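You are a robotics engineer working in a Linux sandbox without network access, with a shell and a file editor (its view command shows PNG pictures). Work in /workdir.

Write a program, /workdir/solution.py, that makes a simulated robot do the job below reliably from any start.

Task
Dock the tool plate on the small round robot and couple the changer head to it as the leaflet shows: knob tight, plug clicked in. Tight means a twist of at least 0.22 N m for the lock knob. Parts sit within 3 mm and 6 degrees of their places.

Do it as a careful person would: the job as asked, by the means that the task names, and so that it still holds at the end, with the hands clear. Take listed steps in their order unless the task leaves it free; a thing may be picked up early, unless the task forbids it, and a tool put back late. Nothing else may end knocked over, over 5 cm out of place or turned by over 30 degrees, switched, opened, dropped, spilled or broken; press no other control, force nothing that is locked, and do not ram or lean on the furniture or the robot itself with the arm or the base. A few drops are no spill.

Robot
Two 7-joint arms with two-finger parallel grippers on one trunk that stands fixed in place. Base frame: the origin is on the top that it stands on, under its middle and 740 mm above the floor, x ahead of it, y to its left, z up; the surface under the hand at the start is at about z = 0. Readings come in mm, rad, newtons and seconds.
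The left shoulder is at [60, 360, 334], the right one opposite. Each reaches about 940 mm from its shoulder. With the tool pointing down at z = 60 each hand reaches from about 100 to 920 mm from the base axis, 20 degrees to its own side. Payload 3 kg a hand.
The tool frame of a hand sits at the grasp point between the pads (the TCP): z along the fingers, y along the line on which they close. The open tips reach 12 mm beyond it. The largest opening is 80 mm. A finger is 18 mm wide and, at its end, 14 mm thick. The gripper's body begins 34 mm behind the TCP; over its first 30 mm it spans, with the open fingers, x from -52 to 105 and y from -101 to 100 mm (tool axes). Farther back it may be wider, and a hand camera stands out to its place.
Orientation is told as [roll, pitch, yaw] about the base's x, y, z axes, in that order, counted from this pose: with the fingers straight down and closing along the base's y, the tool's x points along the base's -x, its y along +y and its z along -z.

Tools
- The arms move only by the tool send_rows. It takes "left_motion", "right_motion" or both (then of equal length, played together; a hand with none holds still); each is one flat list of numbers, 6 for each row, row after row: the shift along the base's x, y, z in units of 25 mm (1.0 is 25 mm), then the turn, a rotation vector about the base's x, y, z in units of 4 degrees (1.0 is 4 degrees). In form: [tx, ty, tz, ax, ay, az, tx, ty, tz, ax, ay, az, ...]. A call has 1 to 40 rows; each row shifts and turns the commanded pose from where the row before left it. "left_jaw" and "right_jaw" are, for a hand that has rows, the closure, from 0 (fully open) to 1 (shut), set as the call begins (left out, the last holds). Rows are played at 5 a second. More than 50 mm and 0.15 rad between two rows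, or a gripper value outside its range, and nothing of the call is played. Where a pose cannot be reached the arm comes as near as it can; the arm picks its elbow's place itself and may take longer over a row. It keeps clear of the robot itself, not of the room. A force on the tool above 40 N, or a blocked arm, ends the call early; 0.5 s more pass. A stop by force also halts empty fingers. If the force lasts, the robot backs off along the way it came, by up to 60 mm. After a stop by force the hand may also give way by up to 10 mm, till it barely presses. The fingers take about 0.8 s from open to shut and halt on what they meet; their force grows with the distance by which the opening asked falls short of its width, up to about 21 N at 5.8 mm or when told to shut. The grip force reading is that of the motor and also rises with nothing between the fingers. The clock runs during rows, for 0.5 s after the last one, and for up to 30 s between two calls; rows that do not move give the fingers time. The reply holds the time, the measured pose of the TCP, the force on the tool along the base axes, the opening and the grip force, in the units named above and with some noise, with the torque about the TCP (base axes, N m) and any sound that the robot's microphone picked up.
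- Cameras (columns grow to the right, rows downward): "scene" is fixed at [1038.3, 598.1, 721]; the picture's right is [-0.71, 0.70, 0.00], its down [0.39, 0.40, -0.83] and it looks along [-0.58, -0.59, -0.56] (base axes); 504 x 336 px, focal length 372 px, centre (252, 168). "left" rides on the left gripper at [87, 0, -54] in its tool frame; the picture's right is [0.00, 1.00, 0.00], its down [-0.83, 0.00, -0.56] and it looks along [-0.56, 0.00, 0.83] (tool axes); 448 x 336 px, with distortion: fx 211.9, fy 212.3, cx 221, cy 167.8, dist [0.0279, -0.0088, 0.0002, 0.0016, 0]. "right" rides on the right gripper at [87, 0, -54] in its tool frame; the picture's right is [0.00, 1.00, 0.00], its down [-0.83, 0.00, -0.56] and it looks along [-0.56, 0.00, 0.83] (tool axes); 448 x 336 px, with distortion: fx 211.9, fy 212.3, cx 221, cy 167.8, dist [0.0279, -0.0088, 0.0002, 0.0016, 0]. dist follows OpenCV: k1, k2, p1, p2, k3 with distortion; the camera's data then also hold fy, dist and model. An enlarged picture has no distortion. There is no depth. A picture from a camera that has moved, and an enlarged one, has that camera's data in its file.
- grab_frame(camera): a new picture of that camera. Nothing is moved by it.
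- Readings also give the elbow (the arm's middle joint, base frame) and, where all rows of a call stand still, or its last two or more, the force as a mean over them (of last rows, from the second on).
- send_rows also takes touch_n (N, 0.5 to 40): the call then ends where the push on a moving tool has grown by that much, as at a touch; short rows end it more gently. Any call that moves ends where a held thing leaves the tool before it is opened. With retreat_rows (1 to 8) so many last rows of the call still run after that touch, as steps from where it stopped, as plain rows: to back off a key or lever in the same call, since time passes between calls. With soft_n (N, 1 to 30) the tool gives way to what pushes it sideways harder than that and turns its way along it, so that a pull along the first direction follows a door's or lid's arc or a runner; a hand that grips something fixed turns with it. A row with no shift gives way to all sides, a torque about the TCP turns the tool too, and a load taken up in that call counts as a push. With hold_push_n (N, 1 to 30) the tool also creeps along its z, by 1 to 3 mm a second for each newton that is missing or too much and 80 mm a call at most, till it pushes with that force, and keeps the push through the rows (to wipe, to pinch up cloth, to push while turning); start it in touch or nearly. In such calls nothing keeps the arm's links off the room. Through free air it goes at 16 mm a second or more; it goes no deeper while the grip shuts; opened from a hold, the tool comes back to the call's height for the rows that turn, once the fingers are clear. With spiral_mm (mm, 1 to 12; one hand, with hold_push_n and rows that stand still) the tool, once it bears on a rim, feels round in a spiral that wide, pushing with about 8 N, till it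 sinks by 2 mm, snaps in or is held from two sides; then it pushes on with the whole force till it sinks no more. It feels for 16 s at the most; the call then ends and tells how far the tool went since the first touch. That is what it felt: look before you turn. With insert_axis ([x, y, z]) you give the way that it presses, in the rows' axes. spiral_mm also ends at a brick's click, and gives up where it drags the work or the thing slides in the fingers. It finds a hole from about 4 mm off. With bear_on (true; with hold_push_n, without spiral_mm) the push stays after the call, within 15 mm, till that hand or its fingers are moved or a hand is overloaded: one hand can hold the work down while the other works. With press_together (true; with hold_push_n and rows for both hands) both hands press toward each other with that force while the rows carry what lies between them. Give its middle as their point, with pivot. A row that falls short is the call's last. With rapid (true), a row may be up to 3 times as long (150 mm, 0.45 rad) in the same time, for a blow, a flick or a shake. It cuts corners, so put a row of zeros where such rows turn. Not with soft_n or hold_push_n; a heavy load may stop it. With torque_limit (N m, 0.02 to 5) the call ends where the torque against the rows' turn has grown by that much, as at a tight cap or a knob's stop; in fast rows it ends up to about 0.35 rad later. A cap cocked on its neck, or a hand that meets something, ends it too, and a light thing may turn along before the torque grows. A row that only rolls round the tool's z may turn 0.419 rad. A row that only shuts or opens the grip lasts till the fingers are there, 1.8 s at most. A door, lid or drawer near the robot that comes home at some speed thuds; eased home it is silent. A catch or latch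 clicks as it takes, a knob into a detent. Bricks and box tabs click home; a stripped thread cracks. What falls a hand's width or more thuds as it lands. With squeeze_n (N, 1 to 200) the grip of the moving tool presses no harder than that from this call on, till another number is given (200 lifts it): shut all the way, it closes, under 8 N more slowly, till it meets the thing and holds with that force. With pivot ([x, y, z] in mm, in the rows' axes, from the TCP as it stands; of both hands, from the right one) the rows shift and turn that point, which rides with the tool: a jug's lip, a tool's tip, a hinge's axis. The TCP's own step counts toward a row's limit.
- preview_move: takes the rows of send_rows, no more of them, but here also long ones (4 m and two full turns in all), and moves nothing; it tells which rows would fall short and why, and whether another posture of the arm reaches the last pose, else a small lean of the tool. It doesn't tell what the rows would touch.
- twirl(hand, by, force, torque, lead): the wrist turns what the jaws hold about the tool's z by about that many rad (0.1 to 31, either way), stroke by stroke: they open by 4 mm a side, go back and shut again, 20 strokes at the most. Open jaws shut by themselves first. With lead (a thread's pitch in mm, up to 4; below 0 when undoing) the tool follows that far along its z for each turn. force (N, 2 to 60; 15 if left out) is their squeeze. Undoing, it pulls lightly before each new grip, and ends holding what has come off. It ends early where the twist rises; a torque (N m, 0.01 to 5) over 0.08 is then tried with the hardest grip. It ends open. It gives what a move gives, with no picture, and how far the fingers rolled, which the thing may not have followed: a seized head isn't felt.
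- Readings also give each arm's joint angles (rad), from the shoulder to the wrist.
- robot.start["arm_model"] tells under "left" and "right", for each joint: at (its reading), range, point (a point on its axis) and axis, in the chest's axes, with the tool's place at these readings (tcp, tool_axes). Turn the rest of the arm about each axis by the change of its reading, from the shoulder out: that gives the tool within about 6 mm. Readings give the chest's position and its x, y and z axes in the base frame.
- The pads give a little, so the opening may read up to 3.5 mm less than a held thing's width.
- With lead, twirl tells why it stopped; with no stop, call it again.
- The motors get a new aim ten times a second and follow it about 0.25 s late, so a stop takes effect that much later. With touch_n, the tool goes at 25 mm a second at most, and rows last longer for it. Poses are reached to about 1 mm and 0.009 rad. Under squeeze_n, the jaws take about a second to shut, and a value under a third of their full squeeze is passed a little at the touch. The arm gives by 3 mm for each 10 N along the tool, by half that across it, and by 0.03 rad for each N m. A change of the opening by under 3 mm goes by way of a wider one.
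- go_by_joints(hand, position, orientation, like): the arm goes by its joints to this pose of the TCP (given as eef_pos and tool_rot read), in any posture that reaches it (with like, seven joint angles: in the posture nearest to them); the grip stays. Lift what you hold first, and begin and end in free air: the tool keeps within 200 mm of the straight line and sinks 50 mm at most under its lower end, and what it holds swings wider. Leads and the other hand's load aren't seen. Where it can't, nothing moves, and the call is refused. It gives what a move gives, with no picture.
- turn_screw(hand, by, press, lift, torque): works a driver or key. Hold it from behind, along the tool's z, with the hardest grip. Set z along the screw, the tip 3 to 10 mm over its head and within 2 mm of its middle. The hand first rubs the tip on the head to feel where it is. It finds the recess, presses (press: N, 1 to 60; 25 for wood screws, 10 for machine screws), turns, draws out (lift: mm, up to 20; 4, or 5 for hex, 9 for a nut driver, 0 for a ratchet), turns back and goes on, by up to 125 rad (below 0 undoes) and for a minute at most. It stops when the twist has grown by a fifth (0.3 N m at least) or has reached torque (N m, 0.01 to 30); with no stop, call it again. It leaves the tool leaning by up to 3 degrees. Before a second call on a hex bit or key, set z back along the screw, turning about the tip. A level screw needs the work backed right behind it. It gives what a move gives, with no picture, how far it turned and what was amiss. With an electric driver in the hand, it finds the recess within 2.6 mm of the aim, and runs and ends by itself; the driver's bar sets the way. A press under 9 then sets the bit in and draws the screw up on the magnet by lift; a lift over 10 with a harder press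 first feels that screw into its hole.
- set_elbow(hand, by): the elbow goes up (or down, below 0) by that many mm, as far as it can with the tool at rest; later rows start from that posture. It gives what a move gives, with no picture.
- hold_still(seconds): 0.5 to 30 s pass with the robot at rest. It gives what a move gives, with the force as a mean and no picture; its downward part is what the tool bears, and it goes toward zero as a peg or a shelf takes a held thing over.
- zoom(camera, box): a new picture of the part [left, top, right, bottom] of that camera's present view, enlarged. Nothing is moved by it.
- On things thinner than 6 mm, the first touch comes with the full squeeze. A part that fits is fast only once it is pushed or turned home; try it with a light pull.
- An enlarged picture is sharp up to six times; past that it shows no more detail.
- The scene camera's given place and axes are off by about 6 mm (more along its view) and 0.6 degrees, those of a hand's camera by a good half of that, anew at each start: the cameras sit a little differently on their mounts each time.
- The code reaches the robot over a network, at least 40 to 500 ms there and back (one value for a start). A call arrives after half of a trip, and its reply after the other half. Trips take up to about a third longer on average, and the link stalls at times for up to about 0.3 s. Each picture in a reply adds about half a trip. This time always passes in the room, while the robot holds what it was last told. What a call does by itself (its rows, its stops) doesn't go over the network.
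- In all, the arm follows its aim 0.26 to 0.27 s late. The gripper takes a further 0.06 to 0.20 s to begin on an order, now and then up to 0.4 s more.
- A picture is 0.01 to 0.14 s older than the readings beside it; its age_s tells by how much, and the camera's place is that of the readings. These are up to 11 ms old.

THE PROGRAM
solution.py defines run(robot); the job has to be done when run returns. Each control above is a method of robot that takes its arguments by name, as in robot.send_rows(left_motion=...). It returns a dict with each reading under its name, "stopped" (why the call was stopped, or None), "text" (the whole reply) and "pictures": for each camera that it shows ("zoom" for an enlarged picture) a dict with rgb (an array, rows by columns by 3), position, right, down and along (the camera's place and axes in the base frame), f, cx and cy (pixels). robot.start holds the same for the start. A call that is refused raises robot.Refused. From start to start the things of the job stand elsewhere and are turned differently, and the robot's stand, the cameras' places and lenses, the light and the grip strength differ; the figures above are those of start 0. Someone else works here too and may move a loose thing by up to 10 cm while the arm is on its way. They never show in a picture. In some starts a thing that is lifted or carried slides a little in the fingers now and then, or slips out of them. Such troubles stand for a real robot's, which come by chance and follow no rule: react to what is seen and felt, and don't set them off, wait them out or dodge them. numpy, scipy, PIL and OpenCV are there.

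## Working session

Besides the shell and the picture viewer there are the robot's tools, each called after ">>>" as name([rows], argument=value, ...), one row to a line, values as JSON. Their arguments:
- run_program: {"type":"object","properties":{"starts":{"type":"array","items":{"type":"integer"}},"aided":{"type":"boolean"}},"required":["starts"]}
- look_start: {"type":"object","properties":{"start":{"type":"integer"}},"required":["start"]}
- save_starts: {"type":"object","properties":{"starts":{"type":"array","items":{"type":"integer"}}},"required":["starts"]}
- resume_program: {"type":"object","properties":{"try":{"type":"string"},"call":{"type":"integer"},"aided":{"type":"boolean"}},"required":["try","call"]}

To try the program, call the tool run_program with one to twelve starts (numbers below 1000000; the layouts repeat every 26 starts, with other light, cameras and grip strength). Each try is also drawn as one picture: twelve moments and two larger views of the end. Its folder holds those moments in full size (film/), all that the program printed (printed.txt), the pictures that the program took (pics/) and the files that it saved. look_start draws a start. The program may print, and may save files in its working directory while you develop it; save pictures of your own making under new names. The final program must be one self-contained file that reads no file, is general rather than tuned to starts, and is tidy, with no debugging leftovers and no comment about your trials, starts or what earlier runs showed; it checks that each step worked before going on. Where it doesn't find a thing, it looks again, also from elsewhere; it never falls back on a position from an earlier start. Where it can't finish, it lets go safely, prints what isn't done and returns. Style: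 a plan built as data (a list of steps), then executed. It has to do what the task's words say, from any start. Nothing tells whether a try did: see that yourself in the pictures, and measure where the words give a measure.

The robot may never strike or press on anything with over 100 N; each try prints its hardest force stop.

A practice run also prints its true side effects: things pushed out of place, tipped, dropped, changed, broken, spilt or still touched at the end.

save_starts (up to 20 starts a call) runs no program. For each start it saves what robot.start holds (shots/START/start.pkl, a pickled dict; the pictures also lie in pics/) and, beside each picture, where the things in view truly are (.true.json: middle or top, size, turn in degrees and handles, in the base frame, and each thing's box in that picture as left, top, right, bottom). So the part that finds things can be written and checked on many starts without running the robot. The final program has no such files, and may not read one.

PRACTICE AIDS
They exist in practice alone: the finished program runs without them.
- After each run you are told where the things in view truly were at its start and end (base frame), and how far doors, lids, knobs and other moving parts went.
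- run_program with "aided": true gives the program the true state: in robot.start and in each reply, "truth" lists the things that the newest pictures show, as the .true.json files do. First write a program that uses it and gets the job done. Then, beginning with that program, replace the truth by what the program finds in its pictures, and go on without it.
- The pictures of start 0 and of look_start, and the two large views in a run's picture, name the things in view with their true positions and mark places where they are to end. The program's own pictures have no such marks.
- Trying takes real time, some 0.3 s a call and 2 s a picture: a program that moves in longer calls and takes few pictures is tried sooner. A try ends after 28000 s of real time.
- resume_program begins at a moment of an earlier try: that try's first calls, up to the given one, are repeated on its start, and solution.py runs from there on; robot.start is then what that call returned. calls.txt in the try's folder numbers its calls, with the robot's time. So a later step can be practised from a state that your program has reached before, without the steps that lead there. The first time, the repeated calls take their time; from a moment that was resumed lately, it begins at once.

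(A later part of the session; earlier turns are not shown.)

```bash
cd /workdir && sed -n 1,330p src/6_job.py
```

```text
# ----------------------------------------------------------------------------------------- job

@dataclass(frozen=True)
class Step:
    """Bring a part to its seat on a base.

    `seat` is where its foot ends up, `depth` how far it sinks to get there, and `proud` how far
    above the seat it comes to rest before it is screwed or pressed home.
    """
    action: str
    part: str
    base: str
    seat: tuple
    depth: float
    proud: float = 0


PLAN = [
    Step("set_in", "blue post", "round robot", (-38, 0, 88), 12),
    Step("set_in", "orange post", "round robot", (38, 0, 88), 12),
    Step("set_in", "plate", "round robot", (0, 0, 124), 13),
    Step("set_in", "pin 1", "plate", (*PIN_HOLES[0], 4), 12),
    Step("set_in", "pin 2", "plate", (*PIN_HOLES[1], 4), 12),
    Step("set_in", "head", "plate", (0, 0, 16), 38),
    Step("screw_on", "knob", "head", (0, 0, 26), 12, proud=8),
    Step("click_in", "plug", "head", (64, 0, 16), 10, proud=4),
]
SEARCH_ORDER = ("holder", "plate", "head", "knob", "plug", "blue post", "orange post", "pin 1", "pin 2")
ATTEMPTS = 12
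TRIES_PER_GRIP = 2
SURE = 0.5
THREAD_PITCH = 1.25
SNUG_TWIST, LEAST_TWIST, AIMED_TWIST = 0.15, 0.26, 0.35
HOLD_DOWN = 8


def kind_of(key):
    return key.rstrip(" 12")


class Job:
    """Carries out the plan, checking each step by touch and by eye."""

    def __init__(self, robot):
        readings = dict(robot.start)
        self.arms = [Arm(robot, side, readings) for side in ("left", "right")]
        self.scene = Camera(robot, "scene")
        self.world = World(self.arms)
        self.things = self.world.things
        self.held = self.held_key = self.grip = None
        self.last_seen, self.mirages, self.on_thread, self.setbacks = {}, [], False, 0

    # Getting about.

    def travel(self, arm, goal, opening=None, onward=None):
        """Take a clear path to a state, from which another can be reached. False if there is none."""
        held = self.held if arm is self.arm else None
        for states in self.world.routes(arm, goal, opening or arm.opening, [self.held_key], held)[:2]:
            last_leg = np.zeros((0, 5)) if onward is None else spaced([goal, onward], 30)[1:]
            whole = np.vstack([states, last_leg])
            self.make_room(arm, whole)
            if arm.can_play(whole):
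                self.arm = arm
                if not self.follow(arm, states, opening):
                    raise Trouble("the arm fell short of its goal")
                if len(last_leg) and self.world.rows_on_course(arm, last_leg) < len(last_leg):
                    arm.square_up()
                return True
        return False

    def follow(self, arm, states, opening=None):
        """Play a path, bringing the elbow back whenever it strays. False if the arm falls short."""
        while len(states):
            count = self.world.rows_on_course(arm, states)
            if count < min(3, len(states)):
                arm.square_up()
                count = max(self.world.rows_on_course(arm, states), 2)
            risky = self.world.overhang(arm.postures(states[:count])) > 2 * OVERHANG
            count = np.r_[risky != risky[0], True].argmax()
            self.checked(arm.play(states[:count], opening, **({"touch_n": 10} if risky[0] else {})))
            if length(arm.state[:3] - states[count - 1, :3]) > 10:
                return False
            states = states[count:]
        self.world.note_free(arm.silhouette(OVERHANG + 5))
        return True

    def visit(self, viewpoints):
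        """Go to the best viewpoint that can be got to. False if there is none."""
        return any(self.travel(choice.arm, choice.state, 80) for choice in viewpoints[:6])

    def approach(self, choices, height, opening=None):
        """Go to some height above the best choice that can be got to, and return that choice."""
        for choice in choices[:8]:
            if self.travel(choice.arm, raised(choice.state, height), choice.grip.opening if choice.grip else opening,
                           choice.state):
                return choice
            self.world.failures.append(choice)
        return None

    def make_room(self, arm, states):
        """Take the other arm, as far as can be, clear of these states and of the way on to the work."""
        over_work = arm.unwound([[*self.centre[:2], 220, yaw, 0] for yaw in (0, 90, 180, 270)])
        onward = np.linspace(np.r_[states[-1, :2], 240, states[-1, 3:]], over_work[0], 5)
        idle, needed, wanted = self.world.other(arm), arm.postures(states), arm.postures([*onward, *over_work])
        gap, later_gap = (self.world.gap_between(idle.posture, balls)[0] for balls in (needed, wanted))
        if min(gap, later_gap) < ARM_GAP and not self.park(idle, needed, wanted, ARM_GAP) and gap < ARM_GAP - 15:
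            self.park(idle, needed, wanted, gap + 12)

    def park(self, arm, needed, wanted, least_gap):
        """Take an empty hand out of the way of some postures of the other arm. False if there is no way out."""
        standing = self.world.other(arm).posture
        passing_gap = min(least_gap, self.world.gap_between(arm.posture, standing)[0] - 15)
        for choice in self.world.parkings(arm, needed, wanted, least_gap)[:6]:
            for route in self.world.routes(arm, choice.state, arm.opening, [self.held_key]):
                if self.world.gap_between(arm.postures(route), standing).min() > passing_gap and arm.can_play(route):
                    self.follow(arm, route)
                    if self.world.gap_between(arm.posture, needed)[0] < ARM_GAP:
                        arm.square_up()
                    return True
        return False

    def holds(self):
        return abs(self.arm.opening - self.grip.width) < 4.5

    def checked(self, reply):
        if self.held and not self.holds():
            raise Trouble(f"the {self.held_key} has left the fingers")
        if reply["stopped"]:
            raise Trouble(reply["stopped"])

    def rise(self):
        self.checked(self.arm.shift(HOVER * UP, 20))

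    # Looking.

    def overviews(self):
        """Wide pictures: from where the cameras are, then from each hand as it turns round higher up."""
        yield [self.scene.take(), *(arm.look() for arm in self.arms)]
        for arm, turn in itertools.product(self.arms, (-140, -70, 0, 70, 140)):
            start = arm.commanded
            goal = arm.unwound([*start[:2], 400, arm.azimuth(start) + turn, 0])
            self.checked(arm.play(spaced([start, np.r_[goal[:3], start[3:]], goal], 30)[1:], touch_n=10))
            yield [arm.look()]

    def find_work(self):
        """Note where the round robot stands, with more doubt of a place that failed. Returns the pictures."""
        failed = self.centre if self.things else np.full(3, np.inf)
        self.things.clear()
        overviews, drums = [], []
        for views in self.overviews():
            overviews += views
            for drum in itertools.chain(*map(find_drums, views)):
                drum.score -= 0.3 * (length(drum.pose[:3, 3] - failed) < 60)
                drums.append(drum)
            if any(drum.score > SURE for drum in drums):
                break
        if not drums:
            raise Trouble("the round robot is not to be seen")
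        self.things["round robot"] = max(drums, key=by_score)
        return overviews

    def prepare(self):
        """Find the round robot, survey the table round it, and tune both hand cameras on its rings."""
        overviews = self.find_work()
        self.world.note_free(overviews[0].eye[None])
        for view in overviews:
            self.note_table(view)
        self.arm = min(self.arms, key=lambda arm: abs(length(self.centre - arm.shoulder * (1, 1, 0)) - 500))
        views = [view for azimuth in self.compass(4) for view in self.survey(azimuth)]
        self.note_leaflet(overviews + views)
        for arm in (self.arm, self.world.other(self.arm)):
            self.calibrate(arm)
        self.note_leaflet(overviews[1:] + views, self.things.get("leaflet"))
        for key in SEARCH_ORDER:
            self.things.update({key: part for part in self.sightings(key, views)[:1] if part.score > SURE})

    @property
    def centre(self):
        return self.things["round robot"].pose[:3, 3] * (1, 1, 0)

    def compass(self, count):
        """Directions all round, in an order that the wrist can follow without unwinding."""
        azimuths = [self.arm.unwound([*self.centre, 360 * i / count, 0])[3] for i in range(count)]
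        return sorted(azimuths, key=lambda yaw: yaw * np.sign(np.mean(azimuths) - self.arm.state[3] + 1e-6))

    def panorama(self, viewpoints):
        """Two pictures side by side from the best of some viewpoints."""
        if not self.visit(viewpoints):
            return []
        views = [self.arm.look_at_pixel((column, 0), 1.75) for column in (0, self.arm.camera.size[0])]
        for view in views:
            self.note_table(view)
        return views

    def survey(self, azimuth, radius=270, distance=480):
        """Pictures of the table, looking outward from the round robot."""
        return self.panorama(self.world.viewpoints(self.arms, self.arm, self.centre + radius * direction(azimuth), distance,
                                                   yaws=azimuth + np.array([0, -20, 20]), pitches=(0, 12, -12)))

    def note_table(self, view):
        """Widen the known table by what a picture shows of it, less the doubt that grows with distance."""
        for border in table_region(view):
            points = view.at_height(border[::4, 0], 0)
            doubt = 5 + 0.012 * length(points - view.eye) ** 2 / view.eye[2]
            points += doubt[:, None] * unit(self.centre - points)
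            self.world.table = hull_of(self.world.table, points[doubt < 60, :2])

    def note_leaflet(self, views, known=None):
        others = self.world.others("leaflet")
        leaflet = known or find_leaflet(views, self.centre, others)
        if leaflet:
            self.things["leaflet"] = refine(leaflet, views, [10, 10, 0, 0, 0, 3], others, reaches=(6, 3))

    def calibrate(self, arm):
        """Look at the rings from several sides to learn how the camera sits on the hand."""
        known, top = self.things["round robot"], self.centre + 100 * UP
        for distance in (300, 380, 250):
            if self.visit(self.world.viewpoints([arm], arm, top, distance, ["round robot"])):
                views = [arm.look(top, 150)]
                found = find_rings(self.centre, views[0])
                if found:
                    break
        else:
            raise Trouble("the round robot's rings are not to be seen")
        top = moved(found.pose, 100 * UP)
        for azimuth, distance, pitch in zip(self.compass(4), (150, 210, 150, 210), (0, 20, 20, 0)):
            if self.visit(self.world.viewpoints([arm], arm, top, distance, yaws=azimuth + np.array([0, -25, 25]),
                                                pitches=(pitch, pitch - 15))):
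                views.append(arm.look(top, 65))
        found = tune_camera(found, views)
        if found.score < SURE:
            raise Trouble("the camera could not be tuned on the rings")
        if known.name == "drum":
            self.things["round robot"] = found
        else:
            arm.set_bias(known.pose[:3, 3] - found.pose[:3, 3])

    def sightings(self, key, views, may_lie=False, guess=None):
        """Where these pictures may show a part, the likeliest first. Places where a grip found nothing count less."""
        others = self.world.others(key)
        found = [thing for view in views for thing in search(kind_of(key), view, others, may_lie)]
        found += [judged(guess, view, others) for view in views if guess]
        for thing in found:
            thing.score -= 0.15 * sum(length(thing.middle - place) < 15 for place in self.mirages)
        return best_first(found)

    def forget(self, key):
        if key in self.things:
            self.last_seen[key] = self.things.pop(key).middle

    def outlooks(self, key):
        """Pictures from more and more places: where the part was last seen, then all round."""
        if key in self.last_seen:
            for distance, yaws in ((320, YAWS[::2]), (400, self.arm.state[3] + np.array([120, 150, 180, 210, 240]))):
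                yield self.panorama(self.world.viewpoints(self.arms, self.arm, self.last_seen[key] * (1, 1, 0), distance,
                                                          ["round robot"], yaws))
        for count, radius, distance in ((4, 200, 480), (7, 170, 340), (7, 430, 400)):
            for azimuth in self.compass(count):
                if self.world.beyond(self.centre + radius * direction(azimuth), self.world.table) < 0:
                    yield self.survey(azimuth, radius, distance)

    def guesses(self, step):
        """Where a missing part may be: in its seat if it was lost there, else where pictures suggest."""
        seat = self.seat_of(step) @ pose(step.proud * UP)
        if step.part in self.last_seen and length((self.last_seen[step.part] - seat[:3, 3])[:2]) < 15:
            yield Thing(kind_of(step.part), seat)
        tried = []
        for views in self.outlooks(step.part):
            for guess in self.sightings(step.part, views, may_lie=True):
                if guess.score > 0.33 and all(length(guess.middle - place) > 20 for place in tried):
                    tried.append(guess.middle)
                    yield guess

    def inspect(self, key, guess):
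        """Take a close look at where a part may be, and note how it rests there. False if it is not there."""
        world = self.world.with_thing(key, guess)
        if not self.visit(world.viewpoints(self.arms, self.arm, guess.middle, 200, [key])):
            return False
        view = self.arm.look(guess.middle, min(guess.shape.radius, 70) + 30)
        found = [part for part in self.sightings(key, [view], True, guess) if part.score > SURE]
        self.things.update({key: part for part in found[:1]})
        return bool(found)

    def find(self, step):
        """Make sure that a part's place is known."""
        if step.part not in self.things and not any(self.inspect(step.part, guess) for guess in self.guesses(step)):
            self.mirages.clear()
            raise DeadEnd(f"the {step.part} is not to be seen")

    def look_again(self, key):
        """Measure a loose part from close by, unless it is hidden. One that has gone is forgotten."""
        part, others = self.things[key], self.world.others(key)
        view = self.arm.look(part.middle, min(part.shape.radius, 70) + 22)
        if visible_share(part, view, others) > 0.3:
            part = self.things[key] = judged(slide(part, view, 14, others), view, others)
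            if part.score < 0.45:
                self.forget(key)
                raise Trouble(f"the {key} is not where it was")
        return part

    def look_in_hand(self):
        """Measure how the held part lies in the fingers. Returns the picture."""
        tool = self.arm.tool
        part = self.held.at(tool @ self.held.pose)
        view = self.arm.look(part.middle, min(part.shape.radius, 40) + 18)
        view.hand.shape = hand_shape(round(max(self.arm.opening, self.grip.width + 1)), False)
        part = fit_in_hand(part, view, tool)
        if part.score < 0.25:
            raise Trouble(f"the {self.held_key} cannot be made out in the fingers")
        self.held = in_hand(part, tool)
        return view

    # Picking up and setting down.

    def seat_of(self, step):
        return self.things[step.base].pose @ pose(step.seat)

    def grasps(self, step, world):
        """A part that is to be screwed on has to be in line with the hand."""
        return world.grasps(step.part, self.seat_of(step), self.arm, 3 if step.action == "screw_on" else 90)

    def fetch(self, step):
        """Get the part into a grip from which it can be seated."""
        for turn in range(6):
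            self.find(step)
            choices = self.grasps(step, self.world)
            choice = self.approach(choices, HOVER)
            if choice:
                self.pick(step.part, choice)
```

```bash
cd /workdir && sed -n 331,640p src/6_job.py; cat dev/stress.py; cat dev/wrap.py; cat dev/core.py; cat dev/ed.py; cat tr.sh
```

```text
                if choice.direct:
                    return
                self.set_down(step)
            elif not choices or turn > 1:
                self.push_clear(step)
        raise Trouble(f"no good grip on the {step.part}")

    def pick(self, key, choice):
        arm, planned = self.arm, self.things[key]

        def grasp_on(part):
            state = state_of(part.pose @ inverse(planned.pose) @ tool_poses(choice.state)[0])
            return np.r_[state[:3], choice.state[3] + wrapped(state[3] - choice.state[3]), choice.state[4]]

        state = grasp_on(self.look_again(key))
        self.world.failures.append(choice)
        if not np.isfinite(self.world.rate(arm, state[None], choice.grip.opening, [key], margin=1.2)[0]):
            raise Trouble(f"the {key} stands too close to something for this grip")
        arm.settle(raised(state, HOVER - 8), 1.2)
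        self.checked(arm.glide(state, 5, touch_n=6))
        part = self.look_again(key)
        state = grasp_on(part)
        if length(state[:2] - arm.state[:2]) > 7:
            raise Trouble(f"the {key} has moved")
        arm.settle(state, 0.7)
        arm.set_opening(0)
        grip = replace(choice.grip, width=max(arm.opening, 8)) if choice.grip.rough else choice.grip
        if abs(arm.opening - grip.width) > 4:
            arm.set_opening(grip.opening)
            self.mirages.append(part.middle)
            self.forget(key)
            raise Trouble(f"the fingers did not close on the {key}")
        self.world.failures.pop()
        self.held, self.held_key, self.grip, self.setbacks = in_hand(part, arm.tool), key, grip, 0
        self.held.pose[1, 3] -= moved(self.held.pose, grip.tips * UP)[1]
        self.rise()

    def bring(self, seat, height):
        """Carry the held part to that height above a pose. Returns the hand state for the pose itself, if any."""
        choice = self.approach(self.world.placings(self.arm, self.held_key, self.held, self.grip, seat, 0.3), height)
        return choice.state if choice else None

    def state_for(self, seat, like):
        """The hand state, near a given one, that puts the held part at a pose."""
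        held, tool = self.held.pose, tool_poses(like)[0]
        seat = tool @ in_hand(self.held.at(seat), tool).pose
        state = state_of(seat @ inverse(held))
        state[3] = like[3] + wrapped(state[3] - like[3])
        state[:3] += seat[:3, 3] - (tool_poses(state)[0] @ held)[:3, 3]
        return state

    def foot_height(self):
        return (self.arm.tool @ self.held.pose)[2, 3]

    def let_go(self, at=None):
        self.things[self.held_key] = self.held.at(self.arm.tool @ self.held.pose if at is None else at)
        self.held = self.held_key = None
        self.arm.set_opening(min(self.grip.width + 12, 80))
        self.rise()

    def put_at(self, place):
        """Set the held part down on the table at a pose. False if that cannot be reached."""
        state = self.bring(place, 30)
        if state is None:
            return False
        key, measurable = self.held_key, not self.grip.rough and self.setbacks < TRIES_PER_GRIP
        if measurable:
            self.look_in_hand()
            state = self.state_for(place, state)
        self.arm.glide(raised(state, -4), 2, touch_n=3)
        self.let_go(place)
        if not measurable:
            self.forget(key)
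        return True

    def set_down(self, step):
        """Put the held part on a free spot of the table, where it can be gripped better."""
        key, fallbacks = self.held_key, []
        for place in self.world.free_places(key):
            if self.world.placings(self.arm, key, self.held, self.grip, place, 0.3):
                later = self.grasps(step, self.world.with_thing(key, self.held.at(place)))
                if later and later[0].direct and self.put_at(place):
                    return
                fallbacks += [place] * bool(later)
        if not any(self.put_at(place) for place in fallbacks[:6]):
            raise DeadEnd(f"no place to set the {key} down")

    def push_clear(self, step):
        """Slide a part that has no room round it for the hand."""
        key, part = step.part, self.things[step.part]
        flat = upright(part) and part.shape.size[2] < part.shape.size[0]
        choice = self.approach(self.world.pushes(key, self.seat_of(step), self.arm), HOVER, 0.1) if flat else None
        if choice is None:
            self.mirages.append(part.middle)
            self.forget(key)
            raise Trouble(f"the {key} is out of reach")
        self.world.failures.append(choice)
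        self.checked(self.arm.glide(choice.state, 5, touch_n=6))
        self.arm.shift(choice.shift, 4, touch_n=15)
        self.things[key] = part.at(pose((self.arm.state[:3] - choice.state[:3] - choice.slack) * (1, 1, 0)) @ part.pose)
        self.arm.shift(-4 * unit(choice.shift), 4)
        self.rise()
        if not self.inspect(key, self.things[key]):
            self.forget(key)

    # Seating.

    def line_up(self, step):
        """Bring the part just above its seat. Returns the hand state that would seat it."""
        if self.held and self.setbacks >= TRIES_PER_GRIP:
            self.set_down(step)
        if not self.held:
            self.fetch(step)
        state = self.bring(self.seat_of(step), step.depth + 22)
        if state is None:
            self.set_down(step)
            raise Trouble(f"the {step.part} has to be gripped anew")
        self.checked(self.arm.glide(raised(state, step.depth + 11), 8, touch_n=5))
        view = self.look_in_hand()
        self.adjust(step.base, view, [self.held.at(self.arm.tool @ self.held.pose)])
        state = self.state_for(self.seat_of(step), state)
        self.checked(self.arm.glide(raised(state, step.depth + 4), 8, touch_n=5))
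        self.arm.settle(raised(state, step.depth + 4))
        return state

    def adjust(self, key, view, hiding=()):
        """Correct a seated thing's place by a picture, if that shows it well."""
        others = [*self.world.others(key, self.held_key), *hiding]
        thing = self.things[key]
        if len(outline(thing, view, others)[0]) > 45:
            found = refine(thing, [view], [0.7, 0.7, 0, 0, 0, 0.4], others, reaches=(5, 3, 2))
            if found.score > SURE:
                self.things[key] = found

    def lower(self, step, state, force):
        """Lower the part till it comes to rest, feeling for the hole if need be."""
        arm, level = self.arm, self.seat_of(step)[2, 3] + step.proud
        arm.clicked = False
        arm.shift((state[2] + step.proud - 4 - arm.state[2]) * UP, 2, touch_n=force)
        if self.foot_height() > level + 1.6:
            arm.play([arm.commanded] * 3, hold_push_n=12, spiral_mm=3, insert_axis=[0, 0, -1])
        if not self.holds():
            raise Trouble(f"the {step.part} has left the fingers")
        if self.foot_height() > level + 1.6 and not arm.clicked:
            raise Trouble(f"the {step.part} stops {self.foot_height() - level:.0f} mm short")

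    def release(self, state):
        """Take all force off a seated part, and leave it."""
        self.arm.ease_off()
        self.arm.settle(np.r_[state[:2], self.arm.state[2], state[3:]], 0.6)
        self.let_go()

    def set_in(self, step):
        state = self.line_up(step)
        self.lower(step, state, 8)
        self.release(state)
        self.confirm(step)

    def screw_on(self, step):
        """Start the knob on the stud and turn it till the twist is reached with the knob down on the head."""
        if not self.on_thread:
            self.lower(step, self.line_up(step), 4)
            self.things[step.part], self.held, self.held_key = self.held.at(self.seat_of(step)), None, None
            self.on_thread = True
        else:
            self.return_to_knob(step)
        arm, axis = self.arm, self.seat_of(step)[:3, 3] + (GRIPS["knob"][0].tips + FINGER_TIP[2]) * UP
        for _ in range(5):
            reply = arm.call("twirl", hand=arm.side, by=25, lead=THREAD_PITCH, torque=SNUG_TWIST)
            arm.trust_readings(1.0)
            arm.settle(np.r_[axis[:2], axis[2] + 2, arm.easy_yaw(), 0], 0.8)
            if reply["stopped"]:
                break
        twist, excess = self.tighten(), self.feel_top(self.things[step.part])
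        if twist < LEAST_TWIST or abs(excess) > 1.8:
            self.on_thread = -3 < excess < step.proud - 2.5
            if not self.on_thread:
                self.forget(step.part)
            raise Trouble(f"the knob bore {twist:.2f} N m, and its top is {excess:.1f} mm above its place")
        print(f"knob: tightened with {twist:.2f} N m")

    def tighten(self):
        """Turn the knob slowly, pressing down so that the plate stays on its posts. Returns the twist that it bore."""
        arm, grip, twists = self.arm, GRIPS["knob"][0], [0.0, 0.0]
        arm.set_opening(0)
        if abs(arm.opening - grip.width) < 4:
            arm.shift(-GIVE_PER_NEWTON * HOLD_DOWN * UP, 1.2)
            while len(twists) < 16 and np.mean(twists[-2:]) < AIMED_TWIST:
                self.checked(arm.play([arm.commanded - [0, 0, 0, 1.5, 0]] * 3))
                twists.append(arm.readings[arm.side + "_ft_torque"][2])
        arm.set_opening(grip.opening)
        arm.trust_readings(1.0)
        return np.convolve(twists, [0.5, 0.5], "valid").max()

    def return_to_knob(self, step):
        choices = [choice for choice in self.grasps(step, self.world) if choice.state[4] == 0]
        choice = self.approach(choices, HOVER)
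        if choice is None:
            raise Trouble("the knob is out of reach")
        self.checked(self.arm.glide(raised(choice.state, 3), 5, touch_n=6))

    def feel_top(self, part):
        """How much higher than expected the lowest edge of the shut fingers finds a part's top."""
        arm, state = self.arm, self.arm.commanded
        turn = tool_poses(state)[0, :3, :3]
        tip = FINGER_TIP * (np.clip(-10 * turn[2, 0], -0.9, 0.9), 0, 1)
        state[:3] = np.r_[part.middle[:2], part.skin[:, 2].max()] - turn @ tip
        self.checked(arm.glide(raised(state, 18), 10))
        arm.set_opening(1)
        arm.glide(raised(state, -6), 1.5, touch_n=3)
        excess = arm.state[2] - state[2]
        self.rise()
        return excess

    def click_in(self, step):
        """Press the plug home, a little harder each time, till it is heard to click."""
        state = self.line_up(step)
        self.lower(step, state, 6)
        for force in (15, 22, 30):
            if not self.arm.clicked:
                self.arm.glide(raised(state, -GIVE_PER_NEWTON * force - 0.5), 1, touch_n=force)
        self.release(state)
        self.confirm(step)

    def sees_seated(self, step):
        """Whether a picture from here shows a part in its seat. Its place is noted in any case."""
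        key, seat = step.part, self.seat_of(step)
        part, others = Thing(kind_of(key), seat), self.world.others(key)
        view = self.arm.look(part.middle, min(part.shape.radius, 60) + 15)
        slack = [1.5, 1.5, 0, 0, 0, 0 if part.name in ROUND_PARTS else 1.5]
        found = max((judged(guess, view, others, slack) for guess in (part, slide(part, view, 2, others))), key=by_score)
        seen = found.score > 0.36 and length(found.pose[:2, 3] - seat[:2, 3]) < 3
        self.things[key] = found if seen else part
        return seen

    def confirm(self, step):
        """Check that a part sits in its seat: a round one by its click or its height, a flat one by eye."""
        key, seated = step.part, self.sees_seated(step)
        part = self.things[key]
        if part.name in ROUND_PARTS:
            seated = (step.action == "click_in" and self.arm.clicked) or abs(self.feel_top(part)) < 2.5
        else:
            for turn in (90, -90):
                yaws = self.arm.state[3] + turn + np.array([0, -30, 30, 180])
                if not seated and self.visit(self.world.viewpoints([self.arm], self.arm, part.middle, 190, [key], yaws)):
                    seated = self.sees_seated(step)
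        if not seated:
            self.forget(key)
            raise Trouble(f"the {key} does not sit in its place")

    # The whole job.

    def recover(self):
        """After trouble: note a part that has left the fingers, and get the hand up and clear."""
        arm = self.arm
        self.setbacks += 1
        if self.held and not self.holds():
            self.things[self.held_key] = self.held.at(arm.tool @ self.held.pose)
            self.forget(self.held_key)
            self.held = self.held_key = None
        cramped = not np.isfinite(self.world.rate(arm, arm.state[None], arm.opening, [self.held_key], self.held, 20)[0])
        if cramped or arm.state[2] < 65:
            arm.shift(HOVER * UP, 10, touch_n=15)

    def attempt(self, label, action, *arguments, tries=ATTEMPTS):
        """Do something, recovering from trouble and trying again. False if it never works."""
        self.world.failures.clear()
        spent = 0
        while spent < tries:
            try:
                if spent:
                    self.recover()
                action(*arguments)
                return True
            except Trouble as trouble:
                print(f"{label}: {trouble}")
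                spent += trouble.weight
        return False

    def stand_back(self):
        """Put down whatever is still held, and take both hands away from the work."""
        self.recover()
        if self.held and not any(self.put_at(place) for place in self.world.free_places(self.held_key)[:12]):
            self.arm.shift(-self.arm.state[2] * UP, 5, touch_n=4)
            self.let_go()
        standing = self.world.other(self.arm).posture
        if "round robot" in self.things and not self.park(self.arm, standing, standing, ARM_GAP):
            self.rise()


def run(robot):
    job, remaining = Job(robot), list(PLAN)
    try:
        if job.attempt("survey", job.prepare, tries=3):
            while remaining and job.attempt(remaining[0].part, getattr(job, remaining[0].action), remaining[0]):
                print(f"{remaining.pop(0).part}: done")
    finally:
        job.attempt("hands clear", job.stand_back, tries=2)
        print("Not done: " + ", ".join(step.part for step in remaining) if remaining else "The job is done.")

# ======================= DEV: forced drops
_follow=Job.follow; DROPPED=set(); RNG={}
def follow(self,arm,states,opening=None):
    rng=RNG.setdefault('r',np.random.default_rng(int(abs(self.arms[0].robot.start['left_eef_pos'][0])*1000)))
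    if self.held and arm is self.arm and self.held_key not in DROPPED and len(states)>4:
        DROPPED.add(self.held_key)
        if rng.random()<0.5:
            n=int(rng.integers(1,len(states)-1)); _follow(self,arm,states[:n],opening)
            dprint('FORCED DROP',self.held_key,arm.state.round()); print('forced drop',self.held_key,arm.state[:3].round())
            arm.play(states[n:n+3],self.grip.width+8); arm.set_opening(0)
            raise Trouble('forced')
    return _follow(self,arm,states,opening)
Job.follow=follow

# ======================= DEV WRAPPER
import pickle, time, traceback
LOG=dict(views=[],snaps=[],moves=[]); T0=time.time(); LOGF=open('dev.txt','w'); CUR={}
def dprint(*a):
    t=CUR['job'].arms[0].readings['time_s'] if 'job' in CUR else 0
    print('%6.1f'%t,*a,file=LOGF,flush=True)
class Spy:
    def __init__(s,r): s._r=r; s.start=r.start; s.Refused=r.Refused; s.truth=r.start.get('truth')
    def __getattr__(s,n):
        f=getattr(s._r,n)
        def g(**k):
            r=f(**k)
            if n=='zoom':
                j=CUR['job']; h=k['camera']; a=[a for a in j.arms if a.side==h]
                LOG['views'].append(dict(cam=h,pic=r['pictures']['zoom'],truth=r.get('truth'),tag='/'.join(STACK[-3:]),tool=a[0].tool if a else None,opening=a[0].opening if a else None,mount=a[0].camera.mount.copy() if a else np.zeros(6),bias=a[0].camera.bias.copy() if a else np.zeros(3),things={k:(t.name,t.pose.copy()) for k,t in j.things.items()},held=(j.held_key,j.held.pose.copy()) if j.held else None))
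                dprint('      pic',len(LOG['views'])-1,h)
            elif n=='preview_move':
                if 'fall short' in r['text']: dprint('      preview:',r['text'][:230].replace('\n',' '))
            else:
                h='left' if ('left_motion' in k or k.get('hand')=='left') else 'right'
                LOG['moves'].append((n,h,k,{a:b for a,b in r.items() if a not in ('pictures','truth')}))
                extra=[l for l in r['text'].split('\n') if not l.startswith(('left_','right_','chest','time_s','stopped','left joints','right joints'))]
                dprint('     ',n[:5],h[0],len(k.get(h+'_motion',[]))//6,{a:(round(b,2) if isinstance(b,float) else b) for a,b in k.items() if 'motion' not in a},r[h+'_eef_pos'],np.degrees(r[h+'_tool_rot']).round(1).tolist(),'F',r[h+'_force'],*(['tz',r[h+'_ft_torque'][2],r[h+'_grasp_force']] if STACK[-1:]==['tighten'] else []),'w',r[h+'_gripper_width'],'q',np.round(r[h+'_joint angles'],1).tolist() if n!='send_rows' or len(k.get(h+'_motion',[]))>60 else '','TOUCH' if 'changed by as much' in (r['stopped'] or '') else (r['stopped'] or '').replace('stopped in ','')[:130],str(extra)[:300] if extra else '')
            return r
        return g
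STACK=[]
def brief(x):
    if isinstance(x,Thing): return '%s@%s y%.1f t%.1f s%.2f'%(x.name,x.pose[:3,3].round(1).tolist(),heading(x.pose[:2,0]),angle_between(x.pose[:3,2],UP),x.score)
    if isinstance(x,Step): return x.part
    if isinstance(x,Arm): return x.side
    if isinstance(x,Choice): return '%s c%.0f %s w%s d%s'%(x.arm.side,x.cost,x.state.round().tolist(),x.grip and x.grip.width,x.direct)
    if isinstance(x,(str,int,float)): return x
    return ''
def traced(name):
    f=getattr(Job,name)
    def g(self,*a,**k):
        CUR['job']=self; STACK.append(name); dprint(' '*len(STACK)+name,*[brief(x) for x in a]); c0=time.process_time()
        rd=self.arms[0].readings
        LOG['snaps'].append(dict(name=name,t=rd['time_s'],args=[brief(x) for x in a],readings={k:v for k,v in rd.items() if k not in ('pictures','truth','arm_model','text')},things={k:(t.name,t.pose.copy()) for k,t in self.things.items()},held=(self.held_key,self.held.pose.copy(),dict(self.grip.__dict__)) if self.held else None,table=self.world.table,free=self.world.known_free,arm=self.arm.side,cams={x.side:(x.camera.mount.copy(),x.camera.bias.copy()) for x in self.arms}))
        try:
            r=f(self,*a,**k); note=''
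            if name=='look_in_hand': note='%s lean %.1f'%(brief(self.held),lean(self.held))
            if name=='calibrate': note='%s mount %s bias %s'%(brief(self.things['round robot']),a[0].camera.mount.round(2),a[0].camera.bias.round(2))
            if name=='look_again': note=brief(r)
            if name=='adjust': note=brief(self.things[a[0]])
            if name=='confirm': note='%s seat %s'%(brief(self.things[a[0].part]),self.seat_of(a[0])[:3,3].round(1))
            if name=='lower': note='foot %.1f seat %.1f'%(self.foot_height(),self.seat_of(a[0])[2,3])
            if name=='prepare': note='; '.join(brief(self.things[k]) if k in self.things else k+' MISSING' for k in SEARCH_ORDER)
            if name=='inspect': note=brief(self.things[a[0]]) if r else 'NOT THERE'
            if name=='find_work': note=brief(self.things['round robot'])
            if name=='feel_top': note='%.2f'%r
            if name=='approach': note=brief(r) if r else 'NONE of %d'%len(a[0])
            if name=='note_leaflet': note=brief(self.things.get('leaflet'))
            if note or time.process_time()-c0>3: dprint(' '*len(STACK)+'=>',name,note,'cpu %.1f'%(time.process_time()-c0))
            return r
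        except Trouble as t:
            dprint(' '*len(STACK)+'TROUBLE',name,t); raise
        finally: STACK.pop()
    setattr(Job,name,g)
for n in 'prepare survey note_leaflet find_work tighten calibrate inspect approach feel_top stand_back park find look_again look_in_hand fetch pick set_down push_clear line_up adjust lower set_in screw_on click_in confirm recover let_go carry_out'.split(): 
    if hasattr(Job,n): traced(n)
_run=run
def run(robot):
    try: _run(Spy(robot))
    except Exception: dprint(traceback.format_exc()); print(traceback.format_exc()[-200:])
    finally:
        LOG['start']=robot.start; pickle.dump(LOG,open('log.pkl','wb')); import resource; print('cpu %.0f s %d MB'%(time.process_time(),resource.getrusage(0).ru_maxrss/1024))
import glob,pickle,json,time,sys
sys.path.insert(0,'/workdir')
for f in sorted(glob.glob('/workdir/src/*.py')): exec(compile(open(f).read(),f,'exec'))
from mont import mont
def overlay(view,things,others=(),k=2,crop=None,label=None):
    im=cv2.resize(view.rgb[...,::-1].astype(np.uint8),None,fx=k,fy=k,interpolation=cv2.INTER_CUBIC)
    for t in things:
        _,px,_=outline(t,view,[o for o in list(others)+list(things) if o is not t])
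        for u in px: cv2.circle(im,(int(((u[0]+.5)*k-.5)*16),int(((u[1]+.5)*k-.5)*16)),12,(0,255,0) if 'plug' not in t.name else (255,0,255),-1,cv2.LINE_AA,4)
    if crop is not None:
        c=(view.project(things[0].middle)*k).astype(int); im=cv2.getRectSubPix(im,(2*crop,2*crop),(float(c[0]),float(c[1])))
    if label: cv2.putText(im,label,(4,16),0,.5,(0,255,255),1)
    return im
def tp(l):
    T=np.eye(4); T[:3,:3]=l['R']; T[:3,3]=l['p']; return T
exec(open('/workdir/dev/truth.py').read())
class LR:
    def __init__(s,start): s.start=start
class Log:
    def __init__(s,run):
        s.dir='/workdir/runs/'+run; s.L=pickle.load(open(s.dir+'/log.pkl','rb')); s.r=LR(s.L['start'])
        s.cams={c:Camera(s.r,c) for c in ('scene','left','right')}; s.V=s.L['views']
    def view(s,i,own=True):
        v=s.V[i]; c=s.cams[v['cam']]
        if own: c=copy.copy(c); c.mount=v['mount'].copy(); c.bias=v['bias'].copy()
        hand=Thing('hand',v['tool'],hand_shape(round(v['opening']),False)) if v['tool'] is not None else None
        return View(v['pic'],c,hand)
    def things(s,i): return {k:Thing(n,p) for k,(n,p) in s.V[i]['things'].items()}
    def held(s,i):
        v=s.V[i]; return Thing(kind_of(v['held'][0]),v['tool']@v['held'][1]) if v['held'] else None
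    def truth(s,i): return true_things([s.V[i]['truth']])
def brief(x):
    return '%s@%s y%.1f t%.1f s%.2f'%(x.name,x.pose[:3,3].round(1).tolist(),heading(x.pose[:2,0]),angle_between(x.pose[:3,2],UP),x.score)
def show(ims,out='v/a.png',cols=3):
    h=max(i.shape[0] for i in ims); w=max(i.shape[1] for i in ims); rows=(len(ims)+cols-1)//cols
    M=np.zeros((rows*h,cols*w,3),np.uint8)
    for n,i in enumerate(ims): M[n//cols*h:n//cols*h+i.shape[0],n%cols*w:n%cols*w+i.shape[1]]=i
    cv2.imwrite('/workdir/'+out,M)
class Mock:
    """kinematic stand-in: rows are played exactly"""
    class Refused(Exception): pass
    def __init__(s,start): s.start=start; s.job=None
    def preview_move(s,**k): return {'text':''}
    def send_rows(s,**k):
        h='left' if 'left_motion' in k else 'right'; arm=[a for a in s.job.arms if a.side==h][0]; T=arm.aim.copy()
        for r in np.reshape(k[h+'_motion'],(-1,6)): T[:3,3]+=25*r[:3]; T[:3,:3]=Rotation.from_rotvec(4*r[3:],degrees=True).as_matrix()@T[:3,:3]
        st=arm.unwound(state_of(T),arm.joints[6]+np.radians(np.reshape(k[h+'_motion'],(-1,6))[:,5].sum()*4)*arm.roll_sign); q=arm.solve(st[None])[0][0]
        print('   move',h,len(k[h+'_motion'])//6,st.round().tolist())
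        out={h+'_eef_pos':T[:3,3]-arm.camera.bias,h+'_tool_rot':Rotation.from_matrix((T@TOOL_DOWN)[:3,:3]).as_euler('xyz'),h+'_joint angles':q,'stopped':None,'text':''}
        if h+'_jaw' in k: out[h+'_gripper_width']=80*(1-k[h+'_jaw'])
        return out
def job_at(L,name,t):
    S=min([s for s in L.L['snaps'] if s['name']==name],key=lambda s:abs(s['t']-t)); r=Mock(L.L['start']); j=r.job=Job(r)
    j.arms[0].readings.update(S['readings']); j.things.update({k:Thing(n,p) for k,(n,p) in S['things'].items()}); j.world.table=S['table']; j.world.known_free=S['free']
    for a in j.arms:
        a.camera.mount,a.camera.bias=S['cams'][a.side]; a.aim=a.tool
        if a.side==S['arm']: j.arm=a
    if S['held']: j.held_key=S['held'][0]; j.held=Thing(kind_of(j.held_key),S['held'][1]); j.grip=Grip(**S['held'][2]) if isinstance(S['held'][2],dict) else GRIPS[j.held.name][S['held'][2]]
    return j
def step_of(k): return [s for s in PLAN if s.part==k][0]
Mock.set_elbow=lambda s,**k:{'stopped':None}
def why(w,arm,states,opening,skip=(),held=None):
    """one word for each state"""
    out=[]
    q,ok=arm.solve(states); balls=arm.balls(q); tools=tool_poses(states); hand=hand_shape(round(opening))
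    for i,s in enumerate(states):
        sl=np.r_[np.minimum(q[i]-arm.limits[:,0],arm.limits[:,1]-q[i])-[0,0,0,.04,0,0,.06],q[i,3]-.5]
        if not ok[i]: out.append('reach'); continue
        if sl.min()<.03: out.append('q%d'%(sl.argmin()+1)); continue
        back=inverse(tools[i]); G={}
        for t in w.others(*skip):
            p=t.skin; G['hand-'+t.name]=hand.distance(moved(back,p)).min()
            if held is not None: G['held-'+t.name]=held.distance(moved(back,p)).min()
            p=p[length(p[:,:2]-arm.shoulder[:2])>190]
            if len(p): G['link-'+t.name]=(length(balls[i,FOREARM][:,None]-p).min(1)-BALL_RADII[FOREARM]).min()
        G['self']=(hand.distance(moved(back,balls[i,UPPER_ARM]))-BALL_RADII[UPPER_ARM]).min(); G['floor']=moved(tools[i],hand.corners)[:,2].min()
        k=min(G,key=G.get); oh=w.overhang(balls[i:i+1])[0]; out.append(('%s%.0f'%(k,G[k]) if G[k]<25 else '.')+('/oh%.0f'%oh if oh>5 else ''))
    return ' '.join(out)
def sub(f,a,b,n=1):
    f='/workdir/src/'+{'1':'1_geometry','2':'2_shapes','3':'3_vision','4':'4_arm','5':'5_plan','6':'6_job'}[f]+'.py' if len(f)==1 else f
    s=open(f).read(); assert s.count(a)>=1,(f,a); assert n==0 or s.count(a)==1,('many',f,a); open(f,'w').write(s.replace(a,b))

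def between(f,a,b,new):
    f='/workdir/src/'+{'1':'1_geometry','2':'2_shapes','3':'3_vision','4':'4_arm','5':'5_plan','6':'6_job'}[f]+'.py'
    s=open(f).read(); assert s.count(a)==1,(a,s.count(a)); i=s.index(a); k=s.index(b,i) if b else len(s); open(f,'w').write(s[:i]+new+s[k:])
#!/bin/bash
# usage: tr.sh run_start [from] [to]
awk -v a=${2:-0} -v b=${3:-99999} '/Traceback/{exit} $1+0>=a && $1+0<=b' runs/$1/dev.txt | sed -E "s/send_ //; s/ \{\}//; s/(left|right)_jaw/jaw/; s/'//g; s/ +/ /g; s/ q *$//" | cut -c1-${W:-200}
```

```bash
cd /workdir && ls runs/025_start133 && head -5 runs/025_start133/calls.txt && for s in 133 134 149 132 141 137; do echo == $s; grep -v "^$" runs/025_start$s/printed.txt | head -30 | cut -c1-130; done; cat dev/truth.py; cat dev/a50.py
```

```text
calls.txt
dev.txt
film
film.png
log.pkl
pics
printed.txt
solution.py
1 0.3 s zoom
2 0.8 s zoom
3 1.2 s zoom
4 9.4 s preview_move
5 12.3 s send_rows
== 133
blue post: done
forced drop orange post [ 592. -128.  239.]
orange post: forced
orange post: done
plate: done
forced drop pin 1 [ 556. -104.  190.]
pin 1: forced
pin 1: done
pin 2: done
head: done
forced drop knob [ 557. -124.  215.]
knob: forced
knob: no good grip on the knob
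knob: no good grip on the knob
knob: the knob is not where it was
knob: no good grip on the knob
knob: no good grip on the knob
knob: the knob has left the fingers
knob: the knob is not to be seen
knob: the knob is not to be seen
Not done: knob, plug
cpu 832 s 358 MB
== 134
forced drop blue post [ 396. -142.  171.]
blue post: forced
blue post: done
forced drop orange post [ 202. -137.  169.]
orange post: forced
orange post: done
plate: done
pin 1: done
forced drop pin 2 [ 393. -222.  240.]
pin 2: forced
pin 2: done
head: done
forced drop knob [ 181. -194.  216.]
knob: forced
knob: the knob is not to be seen
knob: the knob is not to be seen
knob: the knob is not to be seen
Not done: knob, plug
cpu 256 s 304 MB
== 149
forced drop blue post [444. -83. 152.]
blue post: forced
blue post: the blue post is not where it was
blue post: done
forced drop orange post [ 430. -190.  212.]
orange post: forced
orange post: done
forced drop plate [ 339. -367.  211.]
plate: forced
plate: done
forced drop pin 1 [289.  17. 108.]
pin 1: forced
pin 1: the pin 1 is out of reach
pin 1: the pin 1 is out of reach
pin 1: done
pin 2: done
forced drop head [ 571. -401.  185.]
head: forced
head: done
forced drop knob [ 393. -100.  216.]
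knob: forced
knob: the knob is not to be seen
knob: the knob is not to be seen
knob: the knob is not where it was
knob: the knob is not to be seen
Not done: knob, plug
cpu 506 s 389 MB
== 132
forced drop blue post [480. 188. 168.]
blue post: forced
blue post: the blue post has left the fingers
blue post: the blue post has left the fingers
blue post: done
forced drop orange post [405. -67. 170.]
orange post: forced
orange post: done
forced drop plate [ 357. -189.  195.]
plate: forced
plate: the plate is not to be seen
plate: the plate is not to be seen
plate: the plate is not to be seen
Not done: plate, pin 1, pin 2, head, knob, plug
cpu 213 s 287 MB
== 141
blue post: done
forced drop orange post [ 297. -149.  172.]
orange post: forced
orange post: done
forced drop plate [ 433. -181.  239.]
plate: forced
plate: the plate is not to be seen
plate: the plate is not to be seen
plate: the plate is not to be seen
Not done: plate, pin 1, pin 2, head, knob, plug
cpu 182 s 272 MB
== 137
forced drop blue post [ 209. -163.  171.]
blue post: forced
blue post: done
orange post: done
forced drop plate [ 325. -138.  200.]
plate: forced
plate: done
pin 1: done
pin 2: the pin 2 is out of reach
forced drop pin 2 [264. 195. 169.]
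pin 2: forced
pin 2: the pin 2 is not where it was
pin 2: the pin 2 is not where it was
pin 2: the pin 2 is not where it was
pin 2: the pin 2 is not where it was
pin 2: the pin 2 is not where it was
pin 2: the pin 2 is not where it was
pin 2: the pin 2 is not where it was
pin 2: the pin 2 is not where it was
pin 2: the pin 2 is not where it was
pin 2: the pin 2 is not where it was
Not done: pin 2, head, knob, plug
cpu 656 s 283 MB
NAMES={'blue rest post':'blue post','orange rest post':'orange post','oval tool plate':'plate','guide pin':'pin','changer head':'head','lock knob':'knob','code plug':'plug','leaflet':'leaflet','small round robot':'round robot','peg holder':'holder'}
def true_thing(t):
    n=NAMES[t['name']]; c=np.array(t['centre'],float); T=pose((c[0],c[1],t['foot_top_z'][0]),t['yaw'])
    if n=='head': T=T@pose((2,0,0))
    return Thing(n,T)
def true_things(lists):
    seen={}
    for L in lists:
        for t in L: seen[(t['name'],tuple(np.round(np.array(t['centre'][:2])/4).astype(int)) if 'pin' in t['name'] else 0)]=t
    out={};k=0
    for t in seen.values():
        th=true_thing(t)
        if th.name=='pin': k+=1; out['pin %d'%k]=th
        else: out[th.name]=th
    return out
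def shot_things(i): return true_things([json.load(open('/workdir/shots/%d/pics/000_%s.true.json'%(i,c)))['things'] for c in ('scene','left','right')])
class FR:
    def __init__(s,i): s.start=pickle.load(open('/workdir/shots/%d/start.pkl'%i,'rb'))
SEATS=[('blue post',(-38,0,88)),('orange post',(38,0,88)),('plate',(0,0,124)),('pin 1',(-20,15,128)),('pin 2',(20,15,128)),('head',(0,0,140)),('knob',(0,0,166)),('plug',(64,0,156))]
def shot_view(i,c):
    s=pickle.load(open('/workdir/shots/%d/start.pkl'%i,'rb')); p=dict(s['pictures'][c]); hand=None
    if c!='scene':
        K=np.array([[p['f'],0,p['cx']-.5],[0,p['fy'],p['cy']-.5],[0,0,1]]); p['rgb']=cv2.undistort(p['rgb'],K,p['dist'])
        hand=Thing('hand',pose(s[c+'_eef_pos'])@TOOL_DOWN,hand_shape(80,False))
    return View(p,Camera(FR(i),c),hand)
import glob,pickle,os,numpy as np,re
rows=[];nrun=0;withd=0;npick={}
for r in sorted(glob.glob('runs/01[3-7]_*')+glob.glob('runs/02[245]_*')):
    if not os.path.exists(r+'/log.pkl'): continue
    L=pickle.load(open(r+'/log.pkl','rb')); nrun+=1; n0=len(rows)
    held=None; grip=None
    for nm,h,k,rep in L['moves']:
        w=rep[h+'_gripper_width']; p=np.array(rep[h+'_eef_pos'])
        S=[s for s in L['snaps'] if s['t']<rep['time_s']]
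        if not S: continue
        S=S[-1]
        if k.get(h+'_jaw')==1.0 and w>4 and S['name'] in('look_again','pick'):
            grip=(h,rep['time_s'],p,S['args'][0],w); path=0; last=p; npick[S['args'][0].rstrip(' 12')]=npick.get(S['args'][0].rstrip(' 12'),0)+1; continue
        if grip and grip[0]==h:
            path+=np.linalg.norm(p-last); last=p
            if h+'_jaw' in k and k[h+'_jaw']<1: grip=None; continue
            if w<grip[4]-4.5 or 'held thing left' in (rep['stopped'] or ''):
                c=S['things']['round robot'][1][:2,3]
                rows.append((grip[3],r[5:],rep['time_s']-grip[1],path,p[2],np.linalg.norm(p[:2]-c),np.linalg.norm(p[:2]-grip[2][:2]),S['name'])); grip=None
    withd+=len(rows)>n0
print(nrun,'runs',withd,'with drops',len(rows),npick)
for x in sorted(rows): print('%-11s %-12s dt %4.1f path %3.0f z %3.0f r %3.0f away %3.0f %s'%x)
```

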